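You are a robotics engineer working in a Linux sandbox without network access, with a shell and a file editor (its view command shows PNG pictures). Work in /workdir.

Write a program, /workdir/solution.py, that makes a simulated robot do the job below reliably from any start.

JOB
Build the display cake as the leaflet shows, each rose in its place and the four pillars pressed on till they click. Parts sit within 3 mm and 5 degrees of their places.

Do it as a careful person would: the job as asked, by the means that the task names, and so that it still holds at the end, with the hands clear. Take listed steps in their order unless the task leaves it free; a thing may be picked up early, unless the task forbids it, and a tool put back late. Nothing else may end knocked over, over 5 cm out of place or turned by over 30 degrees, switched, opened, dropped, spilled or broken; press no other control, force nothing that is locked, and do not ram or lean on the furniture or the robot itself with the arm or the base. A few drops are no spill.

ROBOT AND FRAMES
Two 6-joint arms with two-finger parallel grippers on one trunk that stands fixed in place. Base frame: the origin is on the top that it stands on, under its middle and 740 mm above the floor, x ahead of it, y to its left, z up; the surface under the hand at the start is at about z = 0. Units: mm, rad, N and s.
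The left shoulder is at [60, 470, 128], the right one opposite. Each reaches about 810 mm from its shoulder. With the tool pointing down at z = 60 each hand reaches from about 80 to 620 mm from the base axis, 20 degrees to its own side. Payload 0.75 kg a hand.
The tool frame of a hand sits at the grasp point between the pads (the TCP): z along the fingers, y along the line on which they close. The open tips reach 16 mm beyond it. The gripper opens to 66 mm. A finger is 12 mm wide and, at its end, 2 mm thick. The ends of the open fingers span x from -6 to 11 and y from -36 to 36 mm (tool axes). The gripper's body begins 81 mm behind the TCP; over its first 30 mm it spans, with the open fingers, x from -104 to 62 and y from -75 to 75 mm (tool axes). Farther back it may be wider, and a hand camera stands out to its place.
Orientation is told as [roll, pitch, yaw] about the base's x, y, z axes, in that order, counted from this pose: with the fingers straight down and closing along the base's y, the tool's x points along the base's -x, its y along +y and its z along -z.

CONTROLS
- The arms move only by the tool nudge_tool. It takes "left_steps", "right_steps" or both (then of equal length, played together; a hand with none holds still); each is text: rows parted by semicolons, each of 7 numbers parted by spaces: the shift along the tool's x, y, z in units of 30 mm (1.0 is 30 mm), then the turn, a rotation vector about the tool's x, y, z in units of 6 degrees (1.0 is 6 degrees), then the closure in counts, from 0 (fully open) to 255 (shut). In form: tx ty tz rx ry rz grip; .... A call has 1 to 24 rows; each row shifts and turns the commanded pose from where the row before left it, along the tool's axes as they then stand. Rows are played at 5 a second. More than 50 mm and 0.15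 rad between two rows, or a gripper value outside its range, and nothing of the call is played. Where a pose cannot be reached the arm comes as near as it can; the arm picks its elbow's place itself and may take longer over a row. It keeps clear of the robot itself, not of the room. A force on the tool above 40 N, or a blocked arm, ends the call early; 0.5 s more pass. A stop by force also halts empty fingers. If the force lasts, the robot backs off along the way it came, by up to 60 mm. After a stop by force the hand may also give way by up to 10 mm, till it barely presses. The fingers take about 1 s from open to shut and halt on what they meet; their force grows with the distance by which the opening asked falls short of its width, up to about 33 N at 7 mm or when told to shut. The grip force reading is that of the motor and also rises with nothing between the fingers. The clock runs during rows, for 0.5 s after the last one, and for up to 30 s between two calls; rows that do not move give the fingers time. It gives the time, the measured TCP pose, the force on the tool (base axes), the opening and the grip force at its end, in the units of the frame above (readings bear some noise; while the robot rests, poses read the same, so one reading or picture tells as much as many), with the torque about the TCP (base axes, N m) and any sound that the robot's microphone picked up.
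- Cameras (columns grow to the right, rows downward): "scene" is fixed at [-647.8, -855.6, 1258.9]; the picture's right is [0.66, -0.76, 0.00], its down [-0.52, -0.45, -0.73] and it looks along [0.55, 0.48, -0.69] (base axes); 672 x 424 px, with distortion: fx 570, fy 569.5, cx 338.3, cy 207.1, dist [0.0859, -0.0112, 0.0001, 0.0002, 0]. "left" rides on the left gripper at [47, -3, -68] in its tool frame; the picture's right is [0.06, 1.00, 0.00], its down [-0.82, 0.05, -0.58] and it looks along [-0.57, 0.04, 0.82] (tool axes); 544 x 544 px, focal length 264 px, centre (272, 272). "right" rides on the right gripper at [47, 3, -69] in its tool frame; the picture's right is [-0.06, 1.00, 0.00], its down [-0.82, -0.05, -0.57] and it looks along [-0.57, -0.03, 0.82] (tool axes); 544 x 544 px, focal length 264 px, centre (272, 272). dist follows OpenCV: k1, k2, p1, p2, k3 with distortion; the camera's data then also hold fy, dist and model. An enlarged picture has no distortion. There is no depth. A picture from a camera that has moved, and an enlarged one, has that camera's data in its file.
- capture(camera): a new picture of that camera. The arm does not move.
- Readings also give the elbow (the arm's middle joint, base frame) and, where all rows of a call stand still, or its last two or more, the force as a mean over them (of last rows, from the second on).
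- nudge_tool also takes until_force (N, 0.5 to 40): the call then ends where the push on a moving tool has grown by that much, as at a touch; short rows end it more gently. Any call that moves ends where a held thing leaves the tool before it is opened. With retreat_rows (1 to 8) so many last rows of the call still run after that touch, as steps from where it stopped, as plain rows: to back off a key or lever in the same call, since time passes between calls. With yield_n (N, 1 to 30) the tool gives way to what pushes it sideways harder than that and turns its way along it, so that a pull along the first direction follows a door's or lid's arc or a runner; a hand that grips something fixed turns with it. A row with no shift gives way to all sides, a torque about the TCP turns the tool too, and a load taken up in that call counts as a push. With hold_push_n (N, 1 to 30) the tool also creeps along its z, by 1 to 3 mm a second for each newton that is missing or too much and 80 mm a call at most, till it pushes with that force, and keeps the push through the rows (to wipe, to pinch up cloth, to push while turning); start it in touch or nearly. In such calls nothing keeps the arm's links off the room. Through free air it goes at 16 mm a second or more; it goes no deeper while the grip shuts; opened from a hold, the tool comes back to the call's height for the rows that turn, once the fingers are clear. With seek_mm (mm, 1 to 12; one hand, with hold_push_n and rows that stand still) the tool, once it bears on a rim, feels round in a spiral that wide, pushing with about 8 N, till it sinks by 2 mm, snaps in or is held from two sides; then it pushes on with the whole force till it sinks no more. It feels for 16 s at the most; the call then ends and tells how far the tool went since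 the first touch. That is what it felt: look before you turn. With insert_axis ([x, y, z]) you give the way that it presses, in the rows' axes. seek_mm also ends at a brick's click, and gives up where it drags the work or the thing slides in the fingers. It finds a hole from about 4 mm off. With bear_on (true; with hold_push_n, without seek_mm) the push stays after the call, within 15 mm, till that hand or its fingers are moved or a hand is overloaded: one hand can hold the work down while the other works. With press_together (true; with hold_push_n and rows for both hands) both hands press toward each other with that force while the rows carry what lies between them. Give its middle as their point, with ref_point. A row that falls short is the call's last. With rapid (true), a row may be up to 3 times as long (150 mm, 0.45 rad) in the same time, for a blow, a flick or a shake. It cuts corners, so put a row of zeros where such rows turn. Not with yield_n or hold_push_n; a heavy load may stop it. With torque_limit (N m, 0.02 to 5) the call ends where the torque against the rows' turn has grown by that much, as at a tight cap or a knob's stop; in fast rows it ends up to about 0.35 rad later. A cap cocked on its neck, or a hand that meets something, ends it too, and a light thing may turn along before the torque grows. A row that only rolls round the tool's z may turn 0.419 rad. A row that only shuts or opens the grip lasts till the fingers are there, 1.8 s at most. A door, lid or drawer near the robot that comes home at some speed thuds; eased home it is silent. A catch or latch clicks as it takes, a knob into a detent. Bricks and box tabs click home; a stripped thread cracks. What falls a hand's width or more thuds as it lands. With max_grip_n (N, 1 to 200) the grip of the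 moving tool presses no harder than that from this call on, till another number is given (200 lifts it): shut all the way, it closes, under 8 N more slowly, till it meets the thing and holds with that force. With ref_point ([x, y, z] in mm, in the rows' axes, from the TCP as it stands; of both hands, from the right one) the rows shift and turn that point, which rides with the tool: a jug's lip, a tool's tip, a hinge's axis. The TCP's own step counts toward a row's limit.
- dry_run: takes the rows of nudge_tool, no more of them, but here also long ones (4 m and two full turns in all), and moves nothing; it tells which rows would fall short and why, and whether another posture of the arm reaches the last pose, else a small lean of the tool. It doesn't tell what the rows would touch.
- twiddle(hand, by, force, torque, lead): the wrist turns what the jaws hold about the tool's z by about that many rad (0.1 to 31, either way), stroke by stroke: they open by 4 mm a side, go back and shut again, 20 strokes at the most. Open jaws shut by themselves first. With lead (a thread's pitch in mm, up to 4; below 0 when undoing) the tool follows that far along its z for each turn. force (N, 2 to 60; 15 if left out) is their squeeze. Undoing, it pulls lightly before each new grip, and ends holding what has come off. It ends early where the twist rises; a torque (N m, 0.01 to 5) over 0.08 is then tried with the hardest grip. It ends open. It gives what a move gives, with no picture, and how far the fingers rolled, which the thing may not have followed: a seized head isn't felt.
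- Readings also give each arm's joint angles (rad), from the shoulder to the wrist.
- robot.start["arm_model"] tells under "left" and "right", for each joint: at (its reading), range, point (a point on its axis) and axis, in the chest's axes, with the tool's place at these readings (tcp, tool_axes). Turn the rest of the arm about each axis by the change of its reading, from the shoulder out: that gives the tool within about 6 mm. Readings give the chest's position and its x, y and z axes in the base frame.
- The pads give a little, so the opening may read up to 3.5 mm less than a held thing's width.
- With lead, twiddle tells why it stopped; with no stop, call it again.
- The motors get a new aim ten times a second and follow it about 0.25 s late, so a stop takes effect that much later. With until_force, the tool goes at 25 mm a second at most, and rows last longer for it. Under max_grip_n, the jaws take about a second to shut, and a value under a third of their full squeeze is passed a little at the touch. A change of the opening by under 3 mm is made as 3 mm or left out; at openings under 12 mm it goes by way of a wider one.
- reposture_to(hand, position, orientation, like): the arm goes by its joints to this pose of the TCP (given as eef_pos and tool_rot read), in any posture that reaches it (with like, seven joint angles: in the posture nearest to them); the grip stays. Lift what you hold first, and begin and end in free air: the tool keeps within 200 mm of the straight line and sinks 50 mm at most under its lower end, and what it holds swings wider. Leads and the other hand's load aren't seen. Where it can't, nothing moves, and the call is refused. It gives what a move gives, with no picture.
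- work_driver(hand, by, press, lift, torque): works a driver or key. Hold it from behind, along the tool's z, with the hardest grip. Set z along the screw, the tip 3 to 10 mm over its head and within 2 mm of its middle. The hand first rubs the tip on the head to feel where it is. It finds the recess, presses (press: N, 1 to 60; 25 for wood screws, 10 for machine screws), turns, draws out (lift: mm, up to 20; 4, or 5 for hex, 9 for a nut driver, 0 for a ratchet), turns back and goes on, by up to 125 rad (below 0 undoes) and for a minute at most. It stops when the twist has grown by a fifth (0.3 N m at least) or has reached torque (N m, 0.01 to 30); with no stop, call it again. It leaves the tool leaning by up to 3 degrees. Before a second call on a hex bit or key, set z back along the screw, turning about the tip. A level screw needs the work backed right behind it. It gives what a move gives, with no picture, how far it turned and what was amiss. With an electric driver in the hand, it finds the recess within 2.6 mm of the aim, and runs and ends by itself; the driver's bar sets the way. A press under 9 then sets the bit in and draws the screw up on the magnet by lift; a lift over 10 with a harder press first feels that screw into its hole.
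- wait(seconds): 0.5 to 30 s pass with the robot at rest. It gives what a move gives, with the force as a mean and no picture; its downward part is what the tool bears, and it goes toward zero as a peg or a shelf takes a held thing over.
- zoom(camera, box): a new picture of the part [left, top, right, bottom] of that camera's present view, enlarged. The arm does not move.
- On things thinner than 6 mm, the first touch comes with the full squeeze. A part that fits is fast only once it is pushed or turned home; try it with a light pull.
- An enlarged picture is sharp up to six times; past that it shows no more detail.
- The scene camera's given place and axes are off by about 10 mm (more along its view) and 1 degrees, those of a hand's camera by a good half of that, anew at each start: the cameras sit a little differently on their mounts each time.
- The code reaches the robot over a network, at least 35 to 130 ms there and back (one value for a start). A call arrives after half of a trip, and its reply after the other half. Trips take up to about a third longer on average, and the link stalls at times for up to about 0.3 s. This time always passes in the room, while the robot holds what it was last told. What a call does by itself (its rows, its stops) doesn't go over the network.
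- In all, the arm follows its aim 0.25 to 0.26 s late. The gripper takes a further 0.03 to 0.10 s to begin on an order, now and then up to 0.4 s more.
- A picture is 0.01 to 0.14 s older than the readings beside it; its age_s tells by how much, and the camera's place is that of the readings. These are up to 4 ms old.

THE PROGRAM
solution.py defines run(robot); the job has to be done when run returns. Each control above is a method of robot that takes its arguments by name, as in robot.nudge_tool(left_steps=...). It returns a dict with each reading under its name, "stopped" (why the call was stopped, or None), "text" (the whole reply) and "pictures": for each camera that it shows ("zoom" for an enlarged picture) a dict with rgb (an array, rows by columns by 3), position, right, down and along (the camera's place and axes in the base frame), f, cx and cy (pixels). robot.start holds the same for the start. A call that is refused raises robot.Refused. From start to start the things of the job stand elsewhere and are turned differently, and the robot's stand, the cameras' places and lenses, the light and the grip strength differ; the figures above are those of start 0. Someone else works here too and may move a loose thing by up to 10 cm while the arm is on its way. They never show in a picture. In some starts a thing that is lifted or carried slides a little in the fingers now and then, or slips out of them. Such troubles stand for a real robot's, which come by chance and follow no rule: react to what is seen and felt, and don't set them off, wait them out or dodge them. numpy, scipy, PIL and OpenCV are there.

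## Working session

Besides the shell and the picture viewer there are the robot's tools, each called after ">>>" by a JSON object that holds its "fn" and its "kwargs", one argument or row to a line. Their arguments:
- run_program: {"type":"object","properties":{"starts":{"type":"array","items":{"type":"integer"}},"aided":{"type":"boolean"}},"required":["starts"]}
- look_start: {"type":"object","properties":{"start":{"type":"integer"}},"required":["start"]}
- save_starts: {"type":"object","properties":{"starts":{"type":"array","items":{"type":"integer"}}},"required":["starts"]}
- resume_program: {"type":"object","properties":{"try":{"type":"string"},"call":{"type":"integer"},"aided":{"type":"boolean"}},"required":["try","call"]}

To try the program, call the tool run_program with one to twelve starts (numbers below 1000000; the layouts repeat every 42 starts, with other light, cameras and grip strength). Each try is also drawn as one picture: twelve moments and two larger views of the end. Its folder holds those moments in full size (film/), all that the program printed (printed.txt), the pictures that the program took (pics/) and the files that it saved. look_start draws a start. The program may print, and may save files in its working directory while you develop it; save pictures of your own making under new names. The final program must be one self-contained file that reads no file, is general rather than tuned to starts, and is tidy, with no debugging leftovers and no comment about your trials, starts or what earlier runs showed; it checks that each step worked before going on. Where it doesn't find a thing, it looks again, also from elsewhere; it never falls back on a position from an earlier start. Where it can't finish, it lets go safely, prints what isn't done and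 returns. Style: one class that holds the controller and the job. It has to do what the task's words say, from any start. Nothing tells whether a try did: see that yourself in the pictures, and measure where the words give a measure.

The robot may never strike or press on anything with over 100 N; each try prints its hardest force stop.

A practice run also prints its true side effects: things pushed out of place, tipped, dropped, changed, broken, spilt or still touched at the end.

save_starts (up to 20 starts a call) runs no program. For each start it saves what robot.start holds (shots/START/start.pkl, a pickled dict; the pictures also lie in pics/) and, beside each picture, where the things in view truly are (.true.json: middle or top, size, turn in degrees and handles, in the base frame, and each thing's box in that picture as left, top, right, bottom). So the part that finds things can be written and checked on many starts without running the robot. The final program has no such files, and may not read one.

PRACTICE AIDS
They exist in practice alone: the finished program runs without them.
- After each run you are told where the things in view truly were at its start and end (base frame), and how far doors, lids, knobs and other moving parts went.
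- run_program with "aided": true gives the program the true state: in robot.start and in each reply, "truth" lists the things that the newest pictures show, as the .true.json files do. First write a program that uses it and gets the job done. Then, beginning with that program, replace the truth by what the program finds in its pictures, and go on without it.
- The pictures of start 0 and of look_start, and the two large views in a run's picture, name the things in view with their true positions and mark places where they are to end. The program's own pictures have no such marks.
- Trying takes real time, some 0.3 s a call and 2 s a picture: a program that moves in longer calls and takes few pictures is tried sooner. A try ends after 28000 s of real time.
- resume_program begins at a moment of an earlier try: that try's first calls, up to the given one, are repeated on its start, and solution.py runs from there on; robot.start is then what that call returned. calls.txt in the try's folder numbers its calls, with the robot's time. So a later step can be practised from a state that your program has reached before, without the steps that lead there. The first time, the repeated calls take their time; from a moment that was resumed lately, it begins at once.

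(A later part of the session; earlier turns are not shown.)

```bash
cd /workdir && cat src/a_geometry.py src/b_shapes.py
```

```text
"""Builds the display cake with two arms, guided by the two hand cameras.

The arms are first calibrated on the bottom tier. Every part is then found by
fitting its outline to pictures, picked up, measured again in the hand, put in
its place and checked there. Lengths are in mm and poses are 4x4 matrices.
"""
import itertools
from types import SimpleNamespace as Record

import cv2
import numpy as np
from scipy import ndimage
from scipy.optimize import least_squares
from scipy.sparse.csgraph import dijkstra
from scipy.spatial.distance import cdist
from scipy.spatial.transform import Rotation

# ------------------------------------------------------------------ geometry

X, Y, Z = 0, 1, 2
DEG = np.pi / 180
DOWN = np.diag([-1.0, 1.0, -1.0, 1.0])


def turn(axis, angle):
    """Pose(s) turned about a coordinate axis."""
    angle = np.asarray(angle, float)
    pose = np.tile(np.eye(4), angle.shape + (1, 1))
    i, j = (axis + 1) % 3, (axis + 2) % 3
    pose[..., i, i] = pose[..., j, j] = np.cos(angle)
    pose[..., j, i] = np.sin(angle)
    pose[..., i, j] = -np.sin(angle)
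    return pose


def shift(x=0.0, y=0.0, z=0.0):
    """Pose(s) shifted along the coordinate axes."""
    offset = np.stack(np.broadcast_arrays(x, y, z), -1)
    pose = np.tile(np.eye(4), offset.shape[:-1] + (1, 1))
    pose[..., :3, 3] = offset
    return pose


def twist(step):
    """Pose from a shift and a rotation vector."""
    pose = np.eye(4)
    pose[:3, :3] = cv2.Rodrigues(np.array(step[3:6], float))[0]
    pose[:3, 3] = step[:3]
    return pose


def untwist(pose):
    """Shift and rotation vector of pose(s)."""
    rotation = Rotation.from_matrix(pose[..., :3, :3]).as_rotvec()
    return np.concatenate([pose[..., :3, 3], rotation], -1)


def inverse(pose):
    return np.linalg.inv(pose)


def carry(pose, points):
    """Points (n, 3) given in the frame(s) of pose, in the outer frame."""
    return np.asarray(points, float) @ np.swapaxes(pose[..., :3, :3], -1, -2) + pose[..., None, :3, 3]


def length(vectors):
    return np.linalg.norm(vectors, axis=-1)


def unit(vectors):
    return vectors / (length(vectors)[..., None] + 1e-12)


def grid(*axes):
    """All combinations of the given values, as one flat array for each axis."""
    return [a.ravel() for a in np.meshgrid(*axes, indexing="ij")]


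def among(item, items):
    return any(item is other for other in items)


def apart(first, last, lever):
    """Distance between poses; a turn counts as the way that it makes at a lever (mm)."""
    return length(untwist(inverse(first) @ last) * (1, 1, 1, lever, lever, lever))


def between(first, last, count):
    """Poses on the straight way from first to last, without first."""
    step = untwist(inverse(first) @ last)
    return np.array([first @ twist(step * t) for t in np.arange(1, count + 1) / count])


# ---------------------------------------------------------------------- arms

HANDS = ("left", "right")
OTHER = {"left": "right", "right": "left"}
SIDE = {"left": -1.0, "right": 1.0}
SHOULDER = {"left": np.array([60, 470, 127.9]), "right": np.array([60, -470, 127.9])}
ELBOW, FOREARM, HAND_LENGTH = (59.55, 0.0, 300.0), 300.0, 199.7
JOINT_LOW = np.array([-1.2, -1.5, 0.55, -2.9, 0.18, -2.95])
JOINT_HIGH = np.array([1.33, 1.15, 2.8, 2.9, 2.1, 2.95])
JOINT_MARGIN = np.array([0.25, 0.25, 0.4, 0.25, 0.25, 0.25])
JOINT_FRICTION = np.array([3.0, 9.0, 7.0, 2.0, 3.5, 2.0]) * 1e-3
JOINT_STIFFNESS = np.array([43.0, 265.0, 227.0, 10.0, 37.0, 10.0]) * 1e3
JOINT_WEIGHT = np.array([1.0, 1.0, 0.8, 0.3, 0.4, 0.2])
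POSTURE_WEIGHT = np.array([2.0, 1.5, 1.0, 0.8, 1.0, 0.6])
# How large an arm's errors may be: six joint offsets, shift and tilt of its
# base, shift and turn of its camera.
ERROR_SPREAD = np.array([0.05] * 6 + [3.0] * 3 + [0.007] * 2 + [4.0] * 3 + [0.01] * 3)
CALIBRATION_VIEWS = 10
FULL_OPENING = 66.0
FAR = 30.0


def arm_links(hand, joints):
    """Poses of the upper arm, the forearm and the tool for joint angles (..., 6)."""
    side, q = SIDE[hand], np.moveaxis(joints, -1, 0)
    upper = shift(*SHOULDER[hand]) @ turn(Z, side * q[0]) @ turn(Y, q[1])
    fore = upper @ shift(*ELBOW) @ turn(Y, q[2])
    wrist = fore @ shift(z=FOREARM) @ turn(Z, side * q[3]) @ turn(Y, q[4]) @ turn(Z, side * q[5])
    return upper, fore, wrist @ shift(z=HAND_LENGTH)


def arm_joints(hand, tool):
    """Joint angles, elbow up, for tool pose(s); an arm that falls short is stretched."""
    side, upper, kink = SIDE[hand], np.hypot(ELBOW[0], ELBOW[2]), np.arctan2(ELBOW[0], ELBOW[2])
    wrist = tool[..., :3, 3] - HAND_LENGTH * tool[..., :3, Z] - SHOULDER[hand]
    swing = np.arctan2(wrist[..., Y], wrist[..., X])
    bend = np.arccos(np.clip((length(wrist) ** 2 - upper ** 2 - FOREARM ** 2) / (2 * upper * FOREARM), -1, 1))
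    lean = (np.arctan2(length(wrist[..., :2]), wrist[..., Z])
            - np.arctan2(FOREARM * np.sin(bend), upper + FOREARM * np.cos(bend)))
    m = turn(Y, -lean - bend) @ turn(Z, -swing) @ tool
    return np.stack([side * swing, lean - kink, bend + kink, side * np.arctan2(m[..., 1, 2], m[..., 0, 2]),
                     np.arccos(np.clip(m[..., 2, 2], -1, 1)), side * np.arctan2(m[..., 2, 1], -m[..., 2, 0])], -1)


def finger_balls(opening):
    """Balls (x, y, z, radius) that fill the two fingers, in the tool frame."""
    depth, across, side = grid([1.5, 6, 11, 17, 24, 32, 42, 53, 65, 77, 88], (-1, 1), (-1, 1))
    radius = np.clip(1 + 0.14 * depth, 1.5, 10)
    half_width = np.clip(6 + 0.316 * depth, 11 * across, 30)
    return np.stack([across * (half_width - radius), side * (opening / 2 + 0.09 * depth + radius),
                     16 - depth, radius], 1)


HAND_BALLS = np.array([(x, y, -96, 18) for x in (-10, 10) for y in (-60, -30, 0, 30, 60)]
                      + [(x, y, z, 15) for x, z in ((-96, -111), (-78, -119)) for y in (-10, 10)]
                      + [(47, 0, -68, 14), (-50, 0, -128, 18), (0, 0, -130, 34), (0, 0, -165, 34),
                         (0, 0, -200, 42)], float)
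UPPER_BALLS = np.array([(0, 0, z, 32) for z in (150, 200, 250)] + [(15, 0, 300, 38), (60, 0, 300, 38)], float)
FORE_BALLS = np.array([(0, 0, z, 34) for z in (60, 110, 160, 210, 260)], float)

# -------------------------------------------------------------------- shapes
# A shape is a list of convex pieces of one colour each. Its frame has the
# origin under its middle and z up, as the thing stands in the finished cake.


def piece(colour, points, is_round=False, slack=0.0):
    """A convex piece; slack is how far (mm) the real outline strays from it."""
    points = np.asarray(points, float)
    low, high = points.min(0), points.max(0)
    return Record(colour=colour, points=points, middle=(low + high) / 2, half=(high - low) / 2,
                  is_round=is_round, slack=slack)


def lathe(colour, profile, at=(0.0, 0.0), slack=0.0):
    """A round piece from its profile of (radius, height) pairs."""
    angle = np.arange(64) * 2 * np.pi / 64
    rings = [np.stack([at[0] + r * np.cos(angle), at[1] + r * np.sin(angle), z + 0 * angle], 1) for r, z in profile]
    return piece(colour, np.vstack(rings), True, slack)


def box(colour, xs, ys, zs):
    return piece(colour, list(itertools.product(xs, ys, zs)))


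def rose_shape(colour, size):
    """A rose: stem, calyx and head, the last two scaled to its size."""
    def scaled(profile):
        return [(r * size, STEM + z * size) for r, z in profile]
    return [lathe("white", [(2.2, 0), (4.0, 3.1), (4.0, STEM)]),
            lathe("green", scaled([(10.8, 0), (16, 3.25)]), slack=0.1),
            lathe(colour, scaled([(12.9, 3.25), (20.7, 19.7), (14, 24.7), (5, 27)]), slack=1.3)]


def heart_half(side):
    lobe = [(11.1 + 11.25 * np.cos(a), 50.4 + 11.25 * np.sin(a)) for a in np.arange(-50, 161, 15) * DEG]
    return piece("gold", [(x, side * y, z) for y, z in [(0, 22.5), (0, 50), *lobe] for x in (-6, 6)], slack=0.2)


def finger_shape(opening):
    """The two fingers, in the tool frame."""
    sections = ((17, 6.5, 0, 2), (-60, 30, 7, 26), (-76, 30, 8, 28))
    return [piece("none", [(x, side * (opening / 2 + out), z) for z, half, *outs in sections
                           for x in (-half, half) for out in outs]) for side in (-1, 1)]


STEM = 16.0
TIER_TOP, PLATE_TOP, PLATE_RADIUS, SOCKET_RING = 82.0, 86.0, 67.95, 87.0
PILLAR_HEIGHT, PIN, UPPER_PLATE, TOP_TIER, PLUG = 75.0, 8.0, 4.0, 48.0, 11.0
PEGS = [(x, y) for x in (36.0, -36.0) for y in (36.0, -36.0)]
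SOCKETS = [(-SOCKET_RING * np.cos(a * DEG), SOCKET_RING * np.sin(a * DEG)) for a in (38, 0, -38)]
SMALL_ROSES = ("pink rose", "yellow rose", "white rose")

SHAPES = {
    "bottom tier": [lathe("board", [(124.75, 11.1)], slack=0.4),
                    lathe("none", [(114, 12), (114, 23)]),
                    lathe("brown", [(105.05, 23), (105.05, 78.7), (104.6, 80.3), (103.5, 81.4), (101.9, 81.8)]),
                    lathe("white", [(PLATE_RADIUS, PLATE_TOP)]),
                    lathe("hole", [(4.45, PLATE_TOP + 0.01)])]
    + [lathe("white", [(7.6, TIER_TOP + 0.75)], at) for at in SOCKETS]
    + [lathe("pearl", [(3.95, PLATE_TOP), (3.95, 96), (2.9, 98)], at, slack=0.1) for at in PEGS],
    "red rose": rose_shape("red", 1.0),
    **{kind: rose_shape(kind.split()[0], 0.75) for kind in SMALL_ROSES},
    "pillar": [lathe("white", [(12.5, 0), (12.5, 5), (9, 10.9)]),
               lathe("white", [(9, 10.9), (7.5, 63.8)], slack=0.1),
               lathe("white", [(7.5, 63.8), (11, 69.8), (11, PILLAR_HEIGHT)])],
    "upper plate": [lathe("ivory", [(66.8, PIN), (66.8, PIN + UPPER_PLATE)], slack=0.8),
                    lathe("pearl", [(14.25, PIN + UPPER_PLATE), (14.25, 32), (13, 34)], slack=0.1)]
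    + [lathe("ivory", [(2.5, 0), (4, 2), (4, PIN)], at) for at in PEGS],
    "top tier": [lathe("pearl", [(50.6, 0), (52.7, 0.9), (53.6, 3), (52.7, 5.1), (50.6, 6)], slack=0.5),
                 lathe("brown", [(50, 6), (50, 18.2)], slack=0.2),
                 lathe("gold", [(50.4, 18.2), (50.4, 30.3)]),
                 lathe("brown", [(50, 30.3), (50, 44.3), (48.9, 46.9), (46.3, TOP_TIER)]),
                 lathe("hole", [(15, TOP_TIER + 0.01)], slack=0.5)],
    "topper": [lathe("gold", [(13.3, 0), (14.6, 2), (14.6, PLUG)]),
               lathe("gold", [(20.9, PLUG), (20.9, 13.7), (19.9, 14.7)]),
               lathe("gold", [(5.5, 14.7), (3.5, 26)]), heart_half(1), heart_half(-1)],
    "block": [box("wood", (-28, 28), (-120, 120), (0, 24))],
    "leaflet": [box("white", (0, 1), (-210, 210), (4, 297)),
                piece("none", [(x, y, z) for x, z in ((1, 4), (1, 297), (240, 122)) for y in (-212, 212)])],
}

LEAFLET_LEAN = 27 * DEG
# The level tops on which a part may come to lie: their heights over each thing's origin, and their radii.
TOPS = {"bottom tier": (TIER_TOP + 2, 110), "upper plate": (PIN + UPPER_PLATE, 70), "top tier": (TOP_TIER, 50),
        "block": (24, 120)}

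# The loose things: how many there are, their main colour, the tilts (degrees)
# at which they can rest, the usual one first, and the turn about their axis after which they look alike.
LOOSE = {
    "block": Record(count=1, colour="wood", tilts=(0,), period=180),
    "upper plate": Record(count=1, colour="white", tilts=(0, 45), period=0),
    "top tier": Record(count=1, colour="brown", tilts=(0,), period=0),
    "topper": Record(count=1, colour="gold", tilts=(0, 108), period=180),
    "pillar": Record(count=4, colour="white", tilts=(91, 0, 180), period=0),
    "red rose": Record(count=1, colour="red", tilts=(90, 180, 138, 55, 0), period=0),
    **{kind: Record(count=1, colour=kind.split()[0], tilts=(0, 55, 90, 138, 180), period=0) for kind in SMALL_ROSES},
}
WORK_AREA = np.array([(-50.0, -560.0), (600.0, 560.0)])
# The trunk and the arms' bases, and the room that is kept clear until the table has been seen.
FIXTURES = [lathe("none", [(48, 0), (48, 800)])] + [lathe("none", [(radius, 0), (radius, height)], SHOULDER[hand][:2])
                                                    for hand in HANDS for radius, height in ((111, 36), (80, 160))]
UNKNOWN_TABLE = [box("none", (-100, 700), (-700, 700), (0, 125))]
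UNKNOWN_LEAFLET = [box("none", (0, 200), (-700, 700), (0, 310))]


def depth_outside(solid, points):
    """Distance of points (in the shape's frame) from a piece's bounding box or cylinder."""
    offset = abs(points - solid.middle)
    over = offset - solid.half
    if solid.is_round:
        over = np.stack([length(offset[..., :2]) - solid.half[X], over[..., Z]], -1)
    return length(np.maximum(over, 0)) + np.minimum(over.max(-1), 0)


def shape_balls(shape):
    """Small balls on a shape's corners, to check it for collisions while it is carried."""
    points = np.vstack([p.points[::4 if p.half[X] > 30 else 8 if p.is_round else 1] for p in shape])
    return np.c_[points, np.zeros(len(points))]


def corners(shape):
    return np.vstack([p.points for p in shape])


def middle_of(shape, pose):
    points = corners(shape)
    return carry(pose, [(points.min(0) + points.max(0)) / 2])[0]


def span_of(shape):
    return np.ptp(corners(shape), axis=0).max()


def resting(kind, tilt):
    """Poses in which a thing rests at a tilt on a level surface, with its middle over the origin."""
    shape, pose = SHAPES[kind], turn(Y, tilt * DEG)
    pose = shift(-middle_of(shape, pose)[X], 0, -carry(pose, corners(shape))[:, Z].min()) @ pose
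    return turn(Z, np.arange(0, 360 if tilt % 180 else LOOSE[kind].period or 1, 20) * DEG) @ pose


def thing(kind, pose, shape=None, score=1.0, is_sure=True):
    return Record(kind=kind, pose=pose, shape=shape or SHAPES[kind], score=score, is_sure=is_sure)


def merged(things, frame):
    """Things as one shape in a frame."""
    return [piece(p.colour, carry(inverse(frame) @ item.pose, p.points), p.is_round, p.slack)
            for item in things for p in item.shape]


# --------------------------------------------------------------------- grips


FINGER_ROOM, TIGHT_ROOM, LIFT, HOVER = 8.0, 4.0, 45.0, 28.0
ACROSS = (90, -90, 75, 105, -75, -105, 60, 120, -60, -120, 135, -135, 45, -45)
ALONG = (180, 0, 155, -155, 25, -25)
COARSE, FINE = range(0, 360, 15), range(0, 360, 5)


def grips(width, heights, leans, backs, spins=COARSE, aside=0.0, skews=(0,), room=FINGER_ROOM, is_final=True):
    """A family of ways to hold a part, each with one tool pose (in the part's frame) for each spin about its axis.

    The fingers cross the part's axis at a height, leaning from it with the camera on the lower side, drawn back
    by some mm and rolled by a skew. The first values are preferred. Final grips leave the part free to be fitted.
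    """
    height, lean, back, skew = (values[:, None] for values in grid(heights, leans, backs, skews))
    ranks = grid(range(len(heights)), np.minimum(range(len(leans)), 4), range(len(backs)), 12 * np.not_equal(skews, 0))
    return Record(width=width, opening=min(width + 2 * room, FULL_OPENING), is_final=is_final,
                  costs=0.25 * sum(ranks) + FINGER_ROOM - room,
                  tools=turn(Z, np.array(spins) * DEG) @ shift(0, aside, height) @ turn(Y, -lean * DEG) @ DOWN
                  @ shift(z=-back) @ turn(Z, skew * DEG))


def rose_grips(width, height, backs, size):
    """Ways to shift a rose on the table: by its head, also in tight places and askew, or from end to end."""
    return [grips(width, (height,), ACROSS + ALONG, backs, room=room, is_final=False)
            for room in (FINGER_ROOM, TIGHT_ROOM)] + [
        grips(1.07 * width, (height,), ACROSS, backs[:1], skews=(35, -35), room=7.5, is_final=False),
        grips(size, (size / 2,), (90, -90), backs, FINE, skews=(90, -90), room=6, is_final=False)]


# For each part: the tilts at which it is put down on the table, how deep it goes into its seat, the turn after
# which it fits again, how hard it is squeezed, the elevations from which it is watched, and its grips.
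HANDLING = {
    "red rose": Record(rests=(90,), depth=STEM, period=15, squeeze=6, watch=(8, 35), grips=[
        grips(37, (35,), (50, 45, 55, 40, 30, 20), (7,)), *rose_grips(37, 29, (6, 9), 42)]),
    **{kind: Record(rests=(90, 55, 0), depth=STEM, period=15, squeeze=6, watch=(8, 35), grips=[
        grips(28, (32,), (40, 45, 30, 50, 20), (9,)), *rose_grips(28, 26, (8, 11), 36)]) for kind in SMALL_ROSES},
    "pillar": Record(rests=(91,), depth=12, period=15, squeeze=200, watch=(8, 35), grips=[
        grips(17, (43, 36), (50, 55, 45, 60, 40), (10,)),
        *(grips(17, (36, 27, 48), ACROSS, (10, 13), FINE, room=room, is_final=False)
          for room in (FINGER_ROOM, TIGHT_ROOM)),
        grips(19, (58, 17), ACROSS, (10, 13), FINE, room=TIGHT_ROOM + 1, is_final=False),
        grips(19, (36, 27, 48), ACROSS, (10,), skews=(30, -30), is_final=False)]),
    "upper plate": Record(rests=(0,), depth=PIN, period=90, squeeze=200, watch=(-2, 2), grips=[
        grips(28.5, (28,), (25, 35, 15, 45), (7,))]),
    "top tier": Record(rests=(0,), depth=22, period=15, squeeze=6, watch=(8, 35), grips=[
        grips(40, (TOP_TIER,), (15, 25, 35), (5,), aside=aside) for aside in (30.5, -30.5)]),
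    "topper": Record(rests=(0,), depth=PLUG, period=180, squeeze=15, watch=(8, 35), grips=[
        grips(12, (45,), (45, 55, 35, 65, 25), (6,), (90, 270)),
        grips(12, (45,), (0, -25, -45, -65, 90, -90), (6,), (90, 270), is_final=False),
        grips(44.7, (50.4,), (65, -65, 55, -55, 45, -45, 80, -80, 108, -108, 135, -135), (9, 12), (0, 180),
              is_final=False),
        grips(41.8, (13,), ACROSS, (9, 12), (0, 180), is_final=False)]),
}
```

```bash
cd /workdir && cat src/c_vision.py src/d_finding.py
```

```text
# -------------------------------------------------------------------- vision
# A view is a picture (rgb) with the camera's pose (x right, y down, z along),
# its focal length f and its principal point (centre).

# Colour: hue, hue tolerance, least and most saturation, least and most value.
COLOURS = {
    "table": (185, 35, 0.22, 1.0, 8, 255),
    "white": (0, 180, 0.0, 0.22, 28, 255),
    "pearl": (35, 180, 0.0, 0.35, 28, 255),
    "ivory": (40, 40, 0.0, 0.4, 22, 255),
    "brown": (8, 24, 0.22, 0.66, 14, 170),
    "red": (354, 16, 0.62, 1.0, 14, 255),
    "pink": (335, 22, 0.22, 0.68, 35, 255),
    "yellow": (52, 22, 0.5, 1.0, 20, 255),
    "gold": (52, 32, 0.3, 1.0, 20, 255),
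    "board": (65, 45, 0.25, 1.0, 14, 255),
    "wood": (38, 24, 0.14, 0.68, 40, 255),
    "green": (115, 42, 0.3, 1.0, 10, 200),
    "hole": (0, 180, 0.0, 1.0, 0, 75),
}


def hsv(rgb):
    return cv2.cvtColor(np.ascontiguousarray(rgb, np.float32), cv2.COLOR_RGB2HSV)


def has_colour(image, colour):
    """Which pixels of an HSV image have the named colour."""
    hue, tolerance, pale, strong, dark, bright = COLOURS[colour]
    h, s, v = np.moveaxis(image, -1, 0)
    if colour in ("gold", "wood"):
        pale = np.where(v > 235, 0.03, pale)
    if colour == "ivory":
        tolerance = np.where(s < 0.22, 180, tolerance)
    return ((abs((h - hue + 180) % 360 - 180) <= tolerance) & (s >= pale) & (s <= strong)
            & (v >= dark) & (v <= bright + (bright == 255) * 99))


def project(view, points):
    """Pixels and depths of points."""
    local = (points - view.pose[:3, 3]) @ view.pose[:3, :3]
    depth = np.maximum(local[..., Z], 2.0)
    return view.centre + view.f * local[..., :2] / depth[..., None], depth


def on_level(view, pixels, height):
    """Where the rays of pixels meet a level plane; rays that miss it end far away."""
    pixels = np.asarray(pixels, float)
    rays = np.concatenate([(pixels - view.centre) / view.f, np.ones_like(pixels[..., :1])], -1) @ view.pose[:3, :3].T
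    return view.pose[:3, 3] + rays * (height - view.pose[Z, 3]) / np.minimum(rays[..., Z:], -1e-3)


def sample(image, pixels):
    """Image values at pixels (rows, columns, 2)."""
    pixels = (pixels - 0.5).astype(np.float32)
    return cv2.remap(image, pixels[..., 0], pixels[..., 1], cv2.INTER_LINEAR, borderMode=cv2.BORDER_REPLICATE)


def lookup(image, pixels):
    rows, columns = image.shape[:2]
    return image[np.clip(pixels[..., 1], 0, rows - 1).astype(int), np.clip(pixels[..., 0], 0, columns - 1).astype(int)]


def covers(shape, eye):
    """For each pair of pieces, whether the first is in front of the second as seen from a point."""
    middles, halves = np.array([p.middle for p in shape]), np.array([p.half for p in shape])
    rise, distance = middles[:, None, Z] - middles[:, Z], length(middles[:, :2] - eye[:2]) - halves[:, X]
    stacked = abs(rise) >= halves[:, None, Z] + halves[:, Z] - 0.5
    tops = middles[:, Z] + halves[:, Z]
    return np.where(stacked, (rise > 0) == (eye[Z] > np.minimum(tops[:, None], tops)), distance[:, None] < distance)


def draw(view, shape, pose):
    """Index of the piece seen at each pixel (-1: none), and each piece's outline points."""
    labels, outlines = np.full(view.rgb.shape[:2], -1), []
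    in_front = np.c_[covers(shape, (inverse(pose) @ view.pose)[:3, 3]), np.ones(len(shape), bool)]
    for index, solid in enumerate(shape):
        pixels, depth = project(view, carry(pose, solid.points))
        pixels = np.clip(pixels, -3e4, 3e4)
        hull = cv2.convexHull(pixels.astype(np.float32), returnPoints=False)[:, 0]
        outlines.append(solid.points[hull])
        low, high = np.clip([pixels.min(0), pixels.max(0) + 1], 0, len(labels)).astype(int)
        window = labels[low[Y]:high[Y], low[X]:high[X]]
        if window.size and depth.max() > 2:
            filled = cv2.fillConvexPoly(np.zeros(window.shape, np.uint8),
                                        np.round((pixels[hull] - low - 0.5) * 16).astype(np.int32), 1, shift=4)
            window[(filled > 0) & in_front[index, window]] = index
    return labels, outlines


def outline_points(view, shape, pose):
    """Points of a shape's visible outline, with outward picture normals and piece indices."""
    labels, outlines = draw(view, shape, pose)
    colours = np.array([p.colour for p in shape] + ["background"])
    found = []
    for index, corners in enumerate(outlines):
        corners = np.vstack([corners, corners[:1]])
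        pixels = project(view, carry(pose, corners))[0]
        ends = np.array([pixels[:-1], pixels[1:]])
        in_sight = np.all((ends.max(0) > 0) & (ends.min(0) < len(labels)), 1)
        way = np.r_[0, np.cumsum(np.minimum(length(ends[1] - ends[0]), len(labels)) * in_sight + 1e-6)]
        count = int(np.clip(way[-1] / 5, 16, 110))
        at = np.interp((np.arange(count) + 0.5) / count * way[-1], way, np.arange(len(way)))
        side, part = at.astype(int), (at % 1)[:, None]
        points = corners[side] * (1 - part) + corners[side + 1] * part
        spots = project(view, carry(pose, points))[0]
        normals = unit(pixels[side + 1] - pixels[side])[:, ::-1] * (1, -1)
        normals *= np.sign(np.sum(normals * (spots - pixels.mean(0)), 1))[:, None]
        outside = lookup(labels, spots + 2.5 * normals)
        keep = ((lookup(labels, spots - 1.5 * normals) == index) & (colours[index] != "none")
                & (colours[outside] != colours[index]) & (colours[outside] != "none")
                & (spots.min(1) > 4) & (spots.max(1) < len(labels) - 4) & ~lookup(view.hidden, spots))
        found.append((points[keep], normals[keep], np.full(keep.sum(), index)))
    return [np.concatenate(column) for column in zip(*found)]


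def find_edges(view, shape, pose, reach):
    """Looks for the picture's edges within reach (mm) of a shape's outline."""
    points, normals, pieces = outline_points(view, shape, pose)
    spots, depth = project(view, carry(pose, points))
    slack = np.array([p.slack for p in shape])[pieces]
    edges = Record(view=view, points=points, normals=normals, pieces=pieces, slack=slack, spots=spots,
                   size=depth / view.f, found=np.zeros(len(points), bool))
    if not len(points):
        return edges
    steps, side = np.arange(-20, 21), 4
    step = np.maximum((reach + slack) / edges.size / 14, 0.5)
    line = spots[:, None] + (steps * step[:, None])[..., None] * normals[:, None]
    along = (normals[:, ::-1] * (1, -1) * step[:, None])[:, None]
    profile = sum(sample(view.rgb, line + k * along) for k in (-1.5, 0, 1.5)) / 3
    tones, inside = hsv(profile), np.zeros(profile.shape[:2], bool)
    for index in set(pieces):
        inside[pieces == index] = has_colour(tones[pieces == index], shape[index].colour)
    soft = np.log(profile + 25)
    change = soft[:, side + 1:1 - side] - soft[:, side - 1:-side - 1]
    contrast = length(change - 0.7 * change.mean(-1, keepdims=True))
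    score = (np.minimum(contrast, 0.15 + 0.2 * contrast) * inside[:, :-2 * side]
             * np.where(inside[:, 2 * side:], 0.35, 1) * np.exp(-0.5 * (steps[side:-side] / 14) ** 2))
    best, rows = score.argmax(1), np.arange(len(points))
    window = profile[rows[:, None], best[:, None] + np.arange(2 * side + 1)] ** 2.2
    span = window[:, :1] - window[:, -1:]
    share = np.clip(np.sum((window - window[:, -1:]) * span, -1) / (np.sum(span ** 2, -1) + 1e-9), 0, 1)
    edges.spots = spots + ((steps[best] + share.sum(1) - 0.5) * step)[:, None] * normals
    edges.found = (score[rows, best] > 0.015) & ~lookup(view.hidden, edges.spots)
    return edges


def edge_gaps(edges, pose):
    """Distances (mm) between a shape's outline and the edges found for it."""
    spots = project(edges.view, carry(pose, edges.points))[0]
    return np.sum((spots - edges.spots) * edges.normals, 1) * edges.size


def fit_pose(views, shape, pose, spread, reaches=(4, 2, 1, 0.6)):
    """Fits a shape's pose to views.

    spread tells how far the pose may be off: along and about the base's axes.
    Returns the pose and the share of its outline that lies on edges.
    """
    middle = shift(*middle_of(shape, pose))
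    centred, spread, step = inverse(middle) @ pose, np.asarray(spread, float), np.zeros(6)

    def moved(x):
        return middle @ twist(x * spread) @ centred

    def residuals(x):
        return np.concatenate([(edge_gaps(e, moved(x)) / n)[e.found] for e, n in zip(edges, noise)])

    for reach in reaches:
        edges = [find_edges(view, shape, moved(step), reach) for view in views]
        noise = [0.2 * reach + 0.3 * e.size + e.slack for e in edges]
        for _ in range(5):
            gaps = residuals(step)
            slopes = np.stack([residuals(step + d) - gaps for d in np.eye(6) * 1e-3], 1) * 1e3
            weighted = slopes.T * (0.3 / (1 + gaps ** 2))
            step = step - np.linalg.solve(weighted @ slopes + np.eye(6), weighted @ gaps + step)
    total = sum(len(e.points) for e in edges)
    return moved(step), np.sum(abs(residuals(step)) < 2) / max(total, 20)



# How far a guessed pose may be off, for a thing that rests on a level surface and for one that may not.
ON_SURFACE = (10, 10, 1.0, 0.02, 0.02, 0.4)
LEANING = (10, 10, 6, 0.25, 0.25, 0.4)


def camera_pose(picture):
    pose = shift(*picture["position"])
    axes = np.stack([picture["right"], picture["down"], picture["along"]], 1)
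    pose[:3, :3] = Rotation.from_matrix(axes).as_matrix()
    return pose


def heading(pose):
    return np.arctan2(pose[Y, X], pose[X, X])


def azimuth_of(direction):
    return np.arctan2(direction[Y], direction[X]) / DEG


def tilt_of(pose):
    return np.arccos(np.clip(pose[Z, Z], -1, 1)) / DEG


def standing(pose):
    """The pose set level on the table, with its place and heading kept."""
    return shift(*pose[:2, 3]) @ turn(Z, heading(pose))


def blobs(mask, least):
    """The connected patches of a mask with at least that many pixels, largest first."""
    labels = ndimage.label(mask)[0]
    sizes = np.bincount(labels.ravel())
    return [labels == i for i in np.argsort(-sizes) if i and sizes[i] >= least]


def pixels_of(mask):
    return np.argwhere(mask)[:, ::-1] + 0.5


def spot_cake(view, last_pose, brightness):
    """A first guess of the cake's pose, from its bright plate and sockets on the dark icing."""
    smooth = cv2.GaussianBlur(view.rgb, (0, 0), 1)
    icing, patches = smooth[..., 0] > 1.06 * smooth[..., 1], []
    for patch in blobs(has_colour(hsv(smooth), "white") & (smooth.min(2) > brightness) & ~view.hidden, 12)[:20]:
        patch = ndimage.binary_fill_holes(patch)
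        away = cv2.distanceTransform((~patch).astype(np.uint8), cv2.DIST_L2, 3)
        rim = (away > 2.5) & (away < 5) & ~view.hidden
        if rim.any() and icing[rim].mean() > 0.55:
            patches.append((patch, (away > 0) & (away < 1.5) & ~view.hidden))
    if not patches or patches[0][0].sum() < 1500:
        return None
    rim = on_level(view, pixels_of(patches[0][1]), PLATE_TOP)[:, :2]
    *middle, radius = least_squares(lambda c: length(rim - c[:2]) - c[2], [*rim.mean(0), PLATE_RADIUS],
                                    loss="cauchy", f_scale=2).x
    scale = (PLATE_RADIUS + 0.5) / radius
    spots = [(on_level(view, pixels_of(p).mean(0), TIER_TOP)[:2] - middle) * scale for p, _ in patches[1:]]
    if last_pose is None:
        headings, needed = np.arange(-180, 180) * DEG, 3
    else:
        headings, needed = heading(last_pose) + np.arange(-10, 11) * DEG, 2
    sockets = carry(turn(Z, headings), np.c_[SOCKETS, np.zeros(3)])[..., :2]
    misses = np.minimum(length(sockets[:, :, None] - np.array([(0, 0)] + spots)).min(2), 9)
    best = misses.sum(1).argmin()
    if np.sum(misses[best] < 9) < needed:
        return None
    eye = view.pose[:3, 3]
    return shift(*(eye + (np.r_[middle, PLATE_TOP] - eye) * scale)) @ shift(z=-PLATE_TOP) @ turn(Z, headings[best])


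def measure_cake(view, last_pose):
    """The bare cake's pose as one view shows it, or None."""
    guesses = [spot_cake(view, last_pose, brightness) for brightness in (55, 100, 150, 200)]
    fits = [fit_pose([view], SHAPES["bottom tier"], guess, (30, 30, 30, 0.1, 0.1, 0.1), (9, 6, 4, 2, 1, 1))
            for guess in guesses if guess is not None]
    pose, quality = max(fits, key=lambda fit: fit[1], default=(None, 0))
    return pose if quality > 0.6 else None


def trace_cake(views, shape, pose):
    """The cake's pose after it was moved from a pose by up to a hand's width, and the fit's quality."""
    def best(pieces, guesses, spread, reaches):
        return max((fit_pose(views, pieces, guess, spread, reaches) for guess in guesses), key=lambda fit: fit[1])

    steps = np.arange(-105, 106, 30)
    pose, _ = best(shape[:4], shift(*grid(steps, steps)) @ pose, (30, 30, 0.01, 1e-4, 1e-4, 1e-4), (25, 12, 6, 3))
    return best(shape, pose @ turn(Z, np.arange(0, 360, 6) * DEG), (2, 2, 0.01, 1e-4, 1e-4, 0.06), (5, 3, 2))


def white_balance(view, cake_pose):
    """Gains that make the cake's white plate neutral."""
    colours = view.rgb[(draw(view, SHAPES["bottom tier"], cake_pose)[0] == 3) & ~view.hidden]
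    colours = colours[colours.max(1) <= max(243, np.percentile(colours.max(1), 3))]
    white = np.median(colours / colours.mean(1, keepdims=True), 0)
    return (1 / white).astype(np.float32)


def crop(view, point, width, size=96):
    """A small view of width (mm) round a point."""
    pixel, depth = project(view, point)
    scale = size * depth / (width * view.f)
    matrix = np.c_[np.eye(2) * scale, size / 2 - 0.5 - (pixel - 0.5) * scale]
    smooth = cv2.GaussianBlur(view.rgb, (0, 0), max(0.4 / scale, 0.5))
    hidden = cv2.warpAffine(view.hidden.astype(np.uint8), matrix, (size, size), flags=cv2.INTER_NEAREST, borderValue=1)
    return Record(pose=view.pose, f=view.f * scale, centre=(view.centre - pixel) * scale + size / 2,
                  rgb=cv2.warpAffine(smooth, matrix, (size, size)), hidden=hidden > 0)


def colour_match(view, kind, pose):
    """How well a thing's colours match a small view, for each shift of its image."""
    shape, tones = SHAPES[kind], hsv(view.rgb)
    labels = draw(view, shape, pose)[0]
    colours = np.array([p.colour for p in shape] + ["background"])[labels]
    band = ndimage.binary_dilation(labels >= 0, iterations=4) & (labels < 0)
    foreign = 0.6 * has_colour(tones, LOOSE[kind].colour) + 0.4 * ~has_colour(tones, "table")
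    pairs = [(np.where(view.hidden, 0, -foreign), 1.0 * band)]
    for colour in {p.colour for p in shape}:
        votes = np.where(has_colour(tones, colour), 1, -0.5 * has_colour(tones, "table"))
        pairs.append((np.where(view.hidden, 0.25, votes), 1.0 * (colours == colour)))
    return sum(cv2.filter2D(votes, -1, template, borderType=cv2.BORDER_CONSTANT)
               for votes, template in pairs) / max(np.sum(labels >= 0), 1)


def outline_match(view, kind, pose):
    """How well a thing's outline matches the edges in a small view, for each shift of its image."""
    def directions(image, faint):
        across, down = (cv2.Sobel(image, -1, *order) for order in ((1, 0), (0, 1)))
        return np.array([across ** 2 - down ** 2, 2 * across * down]) / (across ** 2 + down ** 2 + faint ** 2)

    seen = directions(np.log(view.rgb.mean(2, dtype=float) + 25), 0.25) * ~view.hidden
    drawn = directions(cv2.GaussianBlur(1.0 * (draw(view, SHAPES[kind], pose)[0] >= 0), (0, 0), 0.7), 1.5)
    return sum(cv2.filter2D(edges, -1, template, borderType=cv2.BORDER_CONSTANT)
               for edges, template in zip(seen, drawn)) / (np.hypot(*drawn).sum() + 1)


def shows(view, shape, pose):
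    """Whether a view has a free sight of most of a thing."""
    small = crop(view, middle_of(shape, pose), 1.8 * span_of(shape), 32)
    covered = draw(small, shape, pose)[0] >= 0
    return covered.sum() > 20 and small.hidden[covered].mean() < 0.4


def judge(views, kind, pose, spread):
    """Fits a guessed pose to views; the score (up to 1) joins outline and colours."""
    shape = SHAPES[kind]
    pose, quality = fit_pose(views, shape, pose, spread, (9, 7) * (spread is LEANING) + (5, 3, 2, 1, 0.7))
    smalls = [crop(view, middle_of(shape, pose), 1.8 * span_of(shape)) for view in views]
    match = np.mean([colour_match(small, kind, pose)[48, 48] for small in smalls])
    is_usual = abs(tilt_of(pose) - LOOSE[kind].tilts[0]) < 10
    score = max(0.6 * match + 0.4 * quality, quality - 0.1) + 0.06 * is_usual
    return thing(kind, pose, score=score, is_sure=is_usual and score > 0.7)


def guesses_near(view, kind, point, level):
    """For each way in which a thing can rest, its likeliest poses near a point, with how well they match."""
    shape = SHAPES[kind]
    small, found = crop(view, point, 2.4 * span_of(shape)), []
    for tilt in LOOSE[kind].tilts:
        guesses = []
        for rest in resting(kind, tilt):
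            height = level + middle_of(shape, rest)[Z]
            centred = shift(*on_level(small, (48, 48), height)[:2], level) @ rest
            match = colour_match(small, kind, centred) + 0.6 * outline_match(small, kind, centred)
            best = np.array(np.unravel_index(match.argmax(), match.shape))[::-1]
            guesses.append((match.max(), shift(*on_level(small, best, height)[:2], level) @ rest))
        found += sorted(guesses, key=lambda guess: -guess[0])[:3]
    found.sort(key=lambda guess: -guess[0])
    return [guess for guess in found if guess[0] > found[0][0] - 0.3]


def spot(view, others, kind, level, allowed):
    """The things of a kind that a view shows resting at a level, at points that are allowed.

    Each guess also has to agree with those of the other views that show it.
    """
    shape, found = SHAPES[kind], []
    coloured = has_colour(hsv(cv2.GaussianBlur(view.rgb, (0, 0), 0.8)), LOOSE[kind].colour)
    coloured = ndimage.binary_opening(coloured & ~view.hidden, iterations=2)
    pixels = pixels_of(coloured)
    coloured[coloured] = allowed(on_level(view, pixels, level + 10))
    patches = blobs(coloured, 40)[:10]
    while patches:
        patch = patches.pop(0)
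        point = on_level(view, pixels_of(patch).mean(0), level + 15)
        if not 0.05 < patch.sum() * (project(view, point)[1] / view.f / span_of(shape)) ** 2 < 5:
            continue
        guesses = guesses_near(view, kind, point, level)
        views = [view] + [other for other in others if shows(other, shape, guesses[0][1])][:2]
        fits = [judge(views, kind, pose, ON_SURFACE) for match, pose in guesses if match > 0.45]
        best = max(fits, key=lambda fit: fit.score, default=None)
        if best and best.score > 0.5:
            found.append(best)
            covered = ndimage.binary_dilation(draw(view, shape, best.pose)[0] >= 0, iterations=3)
            patches += blobs(patch & ~covered, 40) if np.any(patch & covered) else []
    return found


def turned_to_pins(views, pose):
    """The upper plate's pose, turned about its axis to where the views show its pins."""
    def evidence(turned):
        edges = [find_edges(view, SHAPES["upper plate"], turned, 2) for view in views]
        return sum(np.sum((e.found & (e.pieces > 1)) / (1 + 4 * edge_gaps(e, turned) ** 2)) for e in edges)
    return max(pose @ turn(Z, np.arange(-45, 45, 1.5) * DEG), key=evidence)


def table_limits(views):
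    """The least and the most x and y of the table top: the work area and all that these views show next to it."""
    xs = np.arange(-895, 900, 10.0)
    cells = np.stack([*np.meshgrid(xs, xs, indexing="ij"), np.zeros((len(xs),) * 2)], -1)
    seen = np.all((cells[..., :2] > WORK_AREA[0]) & (cells[..., :2] < WORK_AREA[1]), -1)
    for view in views:
        pixels, depth = project(view, cells)
        tones = hsv(view.rgb)
        top = ndimage.binary_opening(has_colour(tones, "table") & (tones[..., 2] < 240) & ~view.hidden, iterations=3)
        seen = seen | (lookup(top, pixels) & (depth > 50) & (abs(pixels / len(top) - 0.5).max(-1) < 0.5))
    top = blobs(ndimage.binary_opening(seen), 1)[0]
    return np.array([xs[top.sum(axis) > 12][[0, -1]] for axis in (1, 0)]).T


def spot_leaflet(views, low, high):
    """The leaflet's pose, from the line along which it stands on the table between two x."""
    feet = []
    for view in views:
        tones = hsv(view.rgb)
        paper = ndimage.binary_opening(has_colour(tones, "white") & (tones[..., 2] > 60) & ~view.hidden, iterations=2)
        table = ndimage.binary_opening(has_colour(tones, "table"), iterations=2)
        feet.append(on_level(view, pixels_of(paper & ndimage.binary_dilation(table, iterations=8)), 0))
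    feet = np.vstack(feet)
    feet, best = feet[(feet[:, X] > low) & (feet[:, X] < high)], (0, None)
    for angle in np.arange(-30, 31) * DEG:
        local = carry(turn(Z, -angle), feet)
        taken, xs, ys = np.histogram2d(local[:, X], local[:, Y], (np.arange(0, 900, 6), np.arange(-900, 900, 10)))
        support = ndimage.uniform_filter1d(1.0 * (taken > 0), 42, axis=1)
        i, j = np.unravel_index(support.argmax(), support.shape)
        if support[i, j] > best[0]:
            best = support[i, j], turn(Z, angle) @ shift(xs[i], ys[j]) @ turn(Y, LEAFLET_LEAN)
    if best[0] < 0.5:
        return None
    return fit_pose(views, SHAPES["leaflet"][:1], best[1], (15, 40, 0.5, 0.002, 0.002, 0.05), (30, 15, 8, 4, 3))[0]


def read_rose_order(view, leaflet):
    """The small roses from left to right, as the leaflet's view from above draws them."""
    across, up = np.meshgrid(np.arange(-5, -205, -0.25), np.arange(110, 6, -0.25))
    page = sample(view.rgb, project(view, carry(leaflet, np.stack([0 * up, across, up], -1)))[0])
    ink = ndimage.binary_opening(~has_colour(hsv(page), "white"), iterations=2)
    for patch in blobs(ndimage.binary_opening(ndimage.binary_fill_holes(ink), iterations=6), 8000):
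        middle, radius = cv2.minEnclosingCircle(pixels_of(patch).astype(np.float32))
        if patch.sum() < 0.85 * np.pi * radius ** 2:
            continue
        votes = []
        for x, y in SOCKETS:
            icon = middle + (np.array([-y, -x]) + np.stack(np.meshgrid(*[np.arange(-8, 9)] * 2), -1)) * radius / 125
            tones = hsv(sample(page, icon))
            votes.append({kind: has_colour(tones, LOOSE[kind].colour).mean() for kind in SMALL_ROSES})
        order = [max(vote, key=vote.get) for vote in votes]
        if len(set(order)) == 3:
            return order
    return None
```

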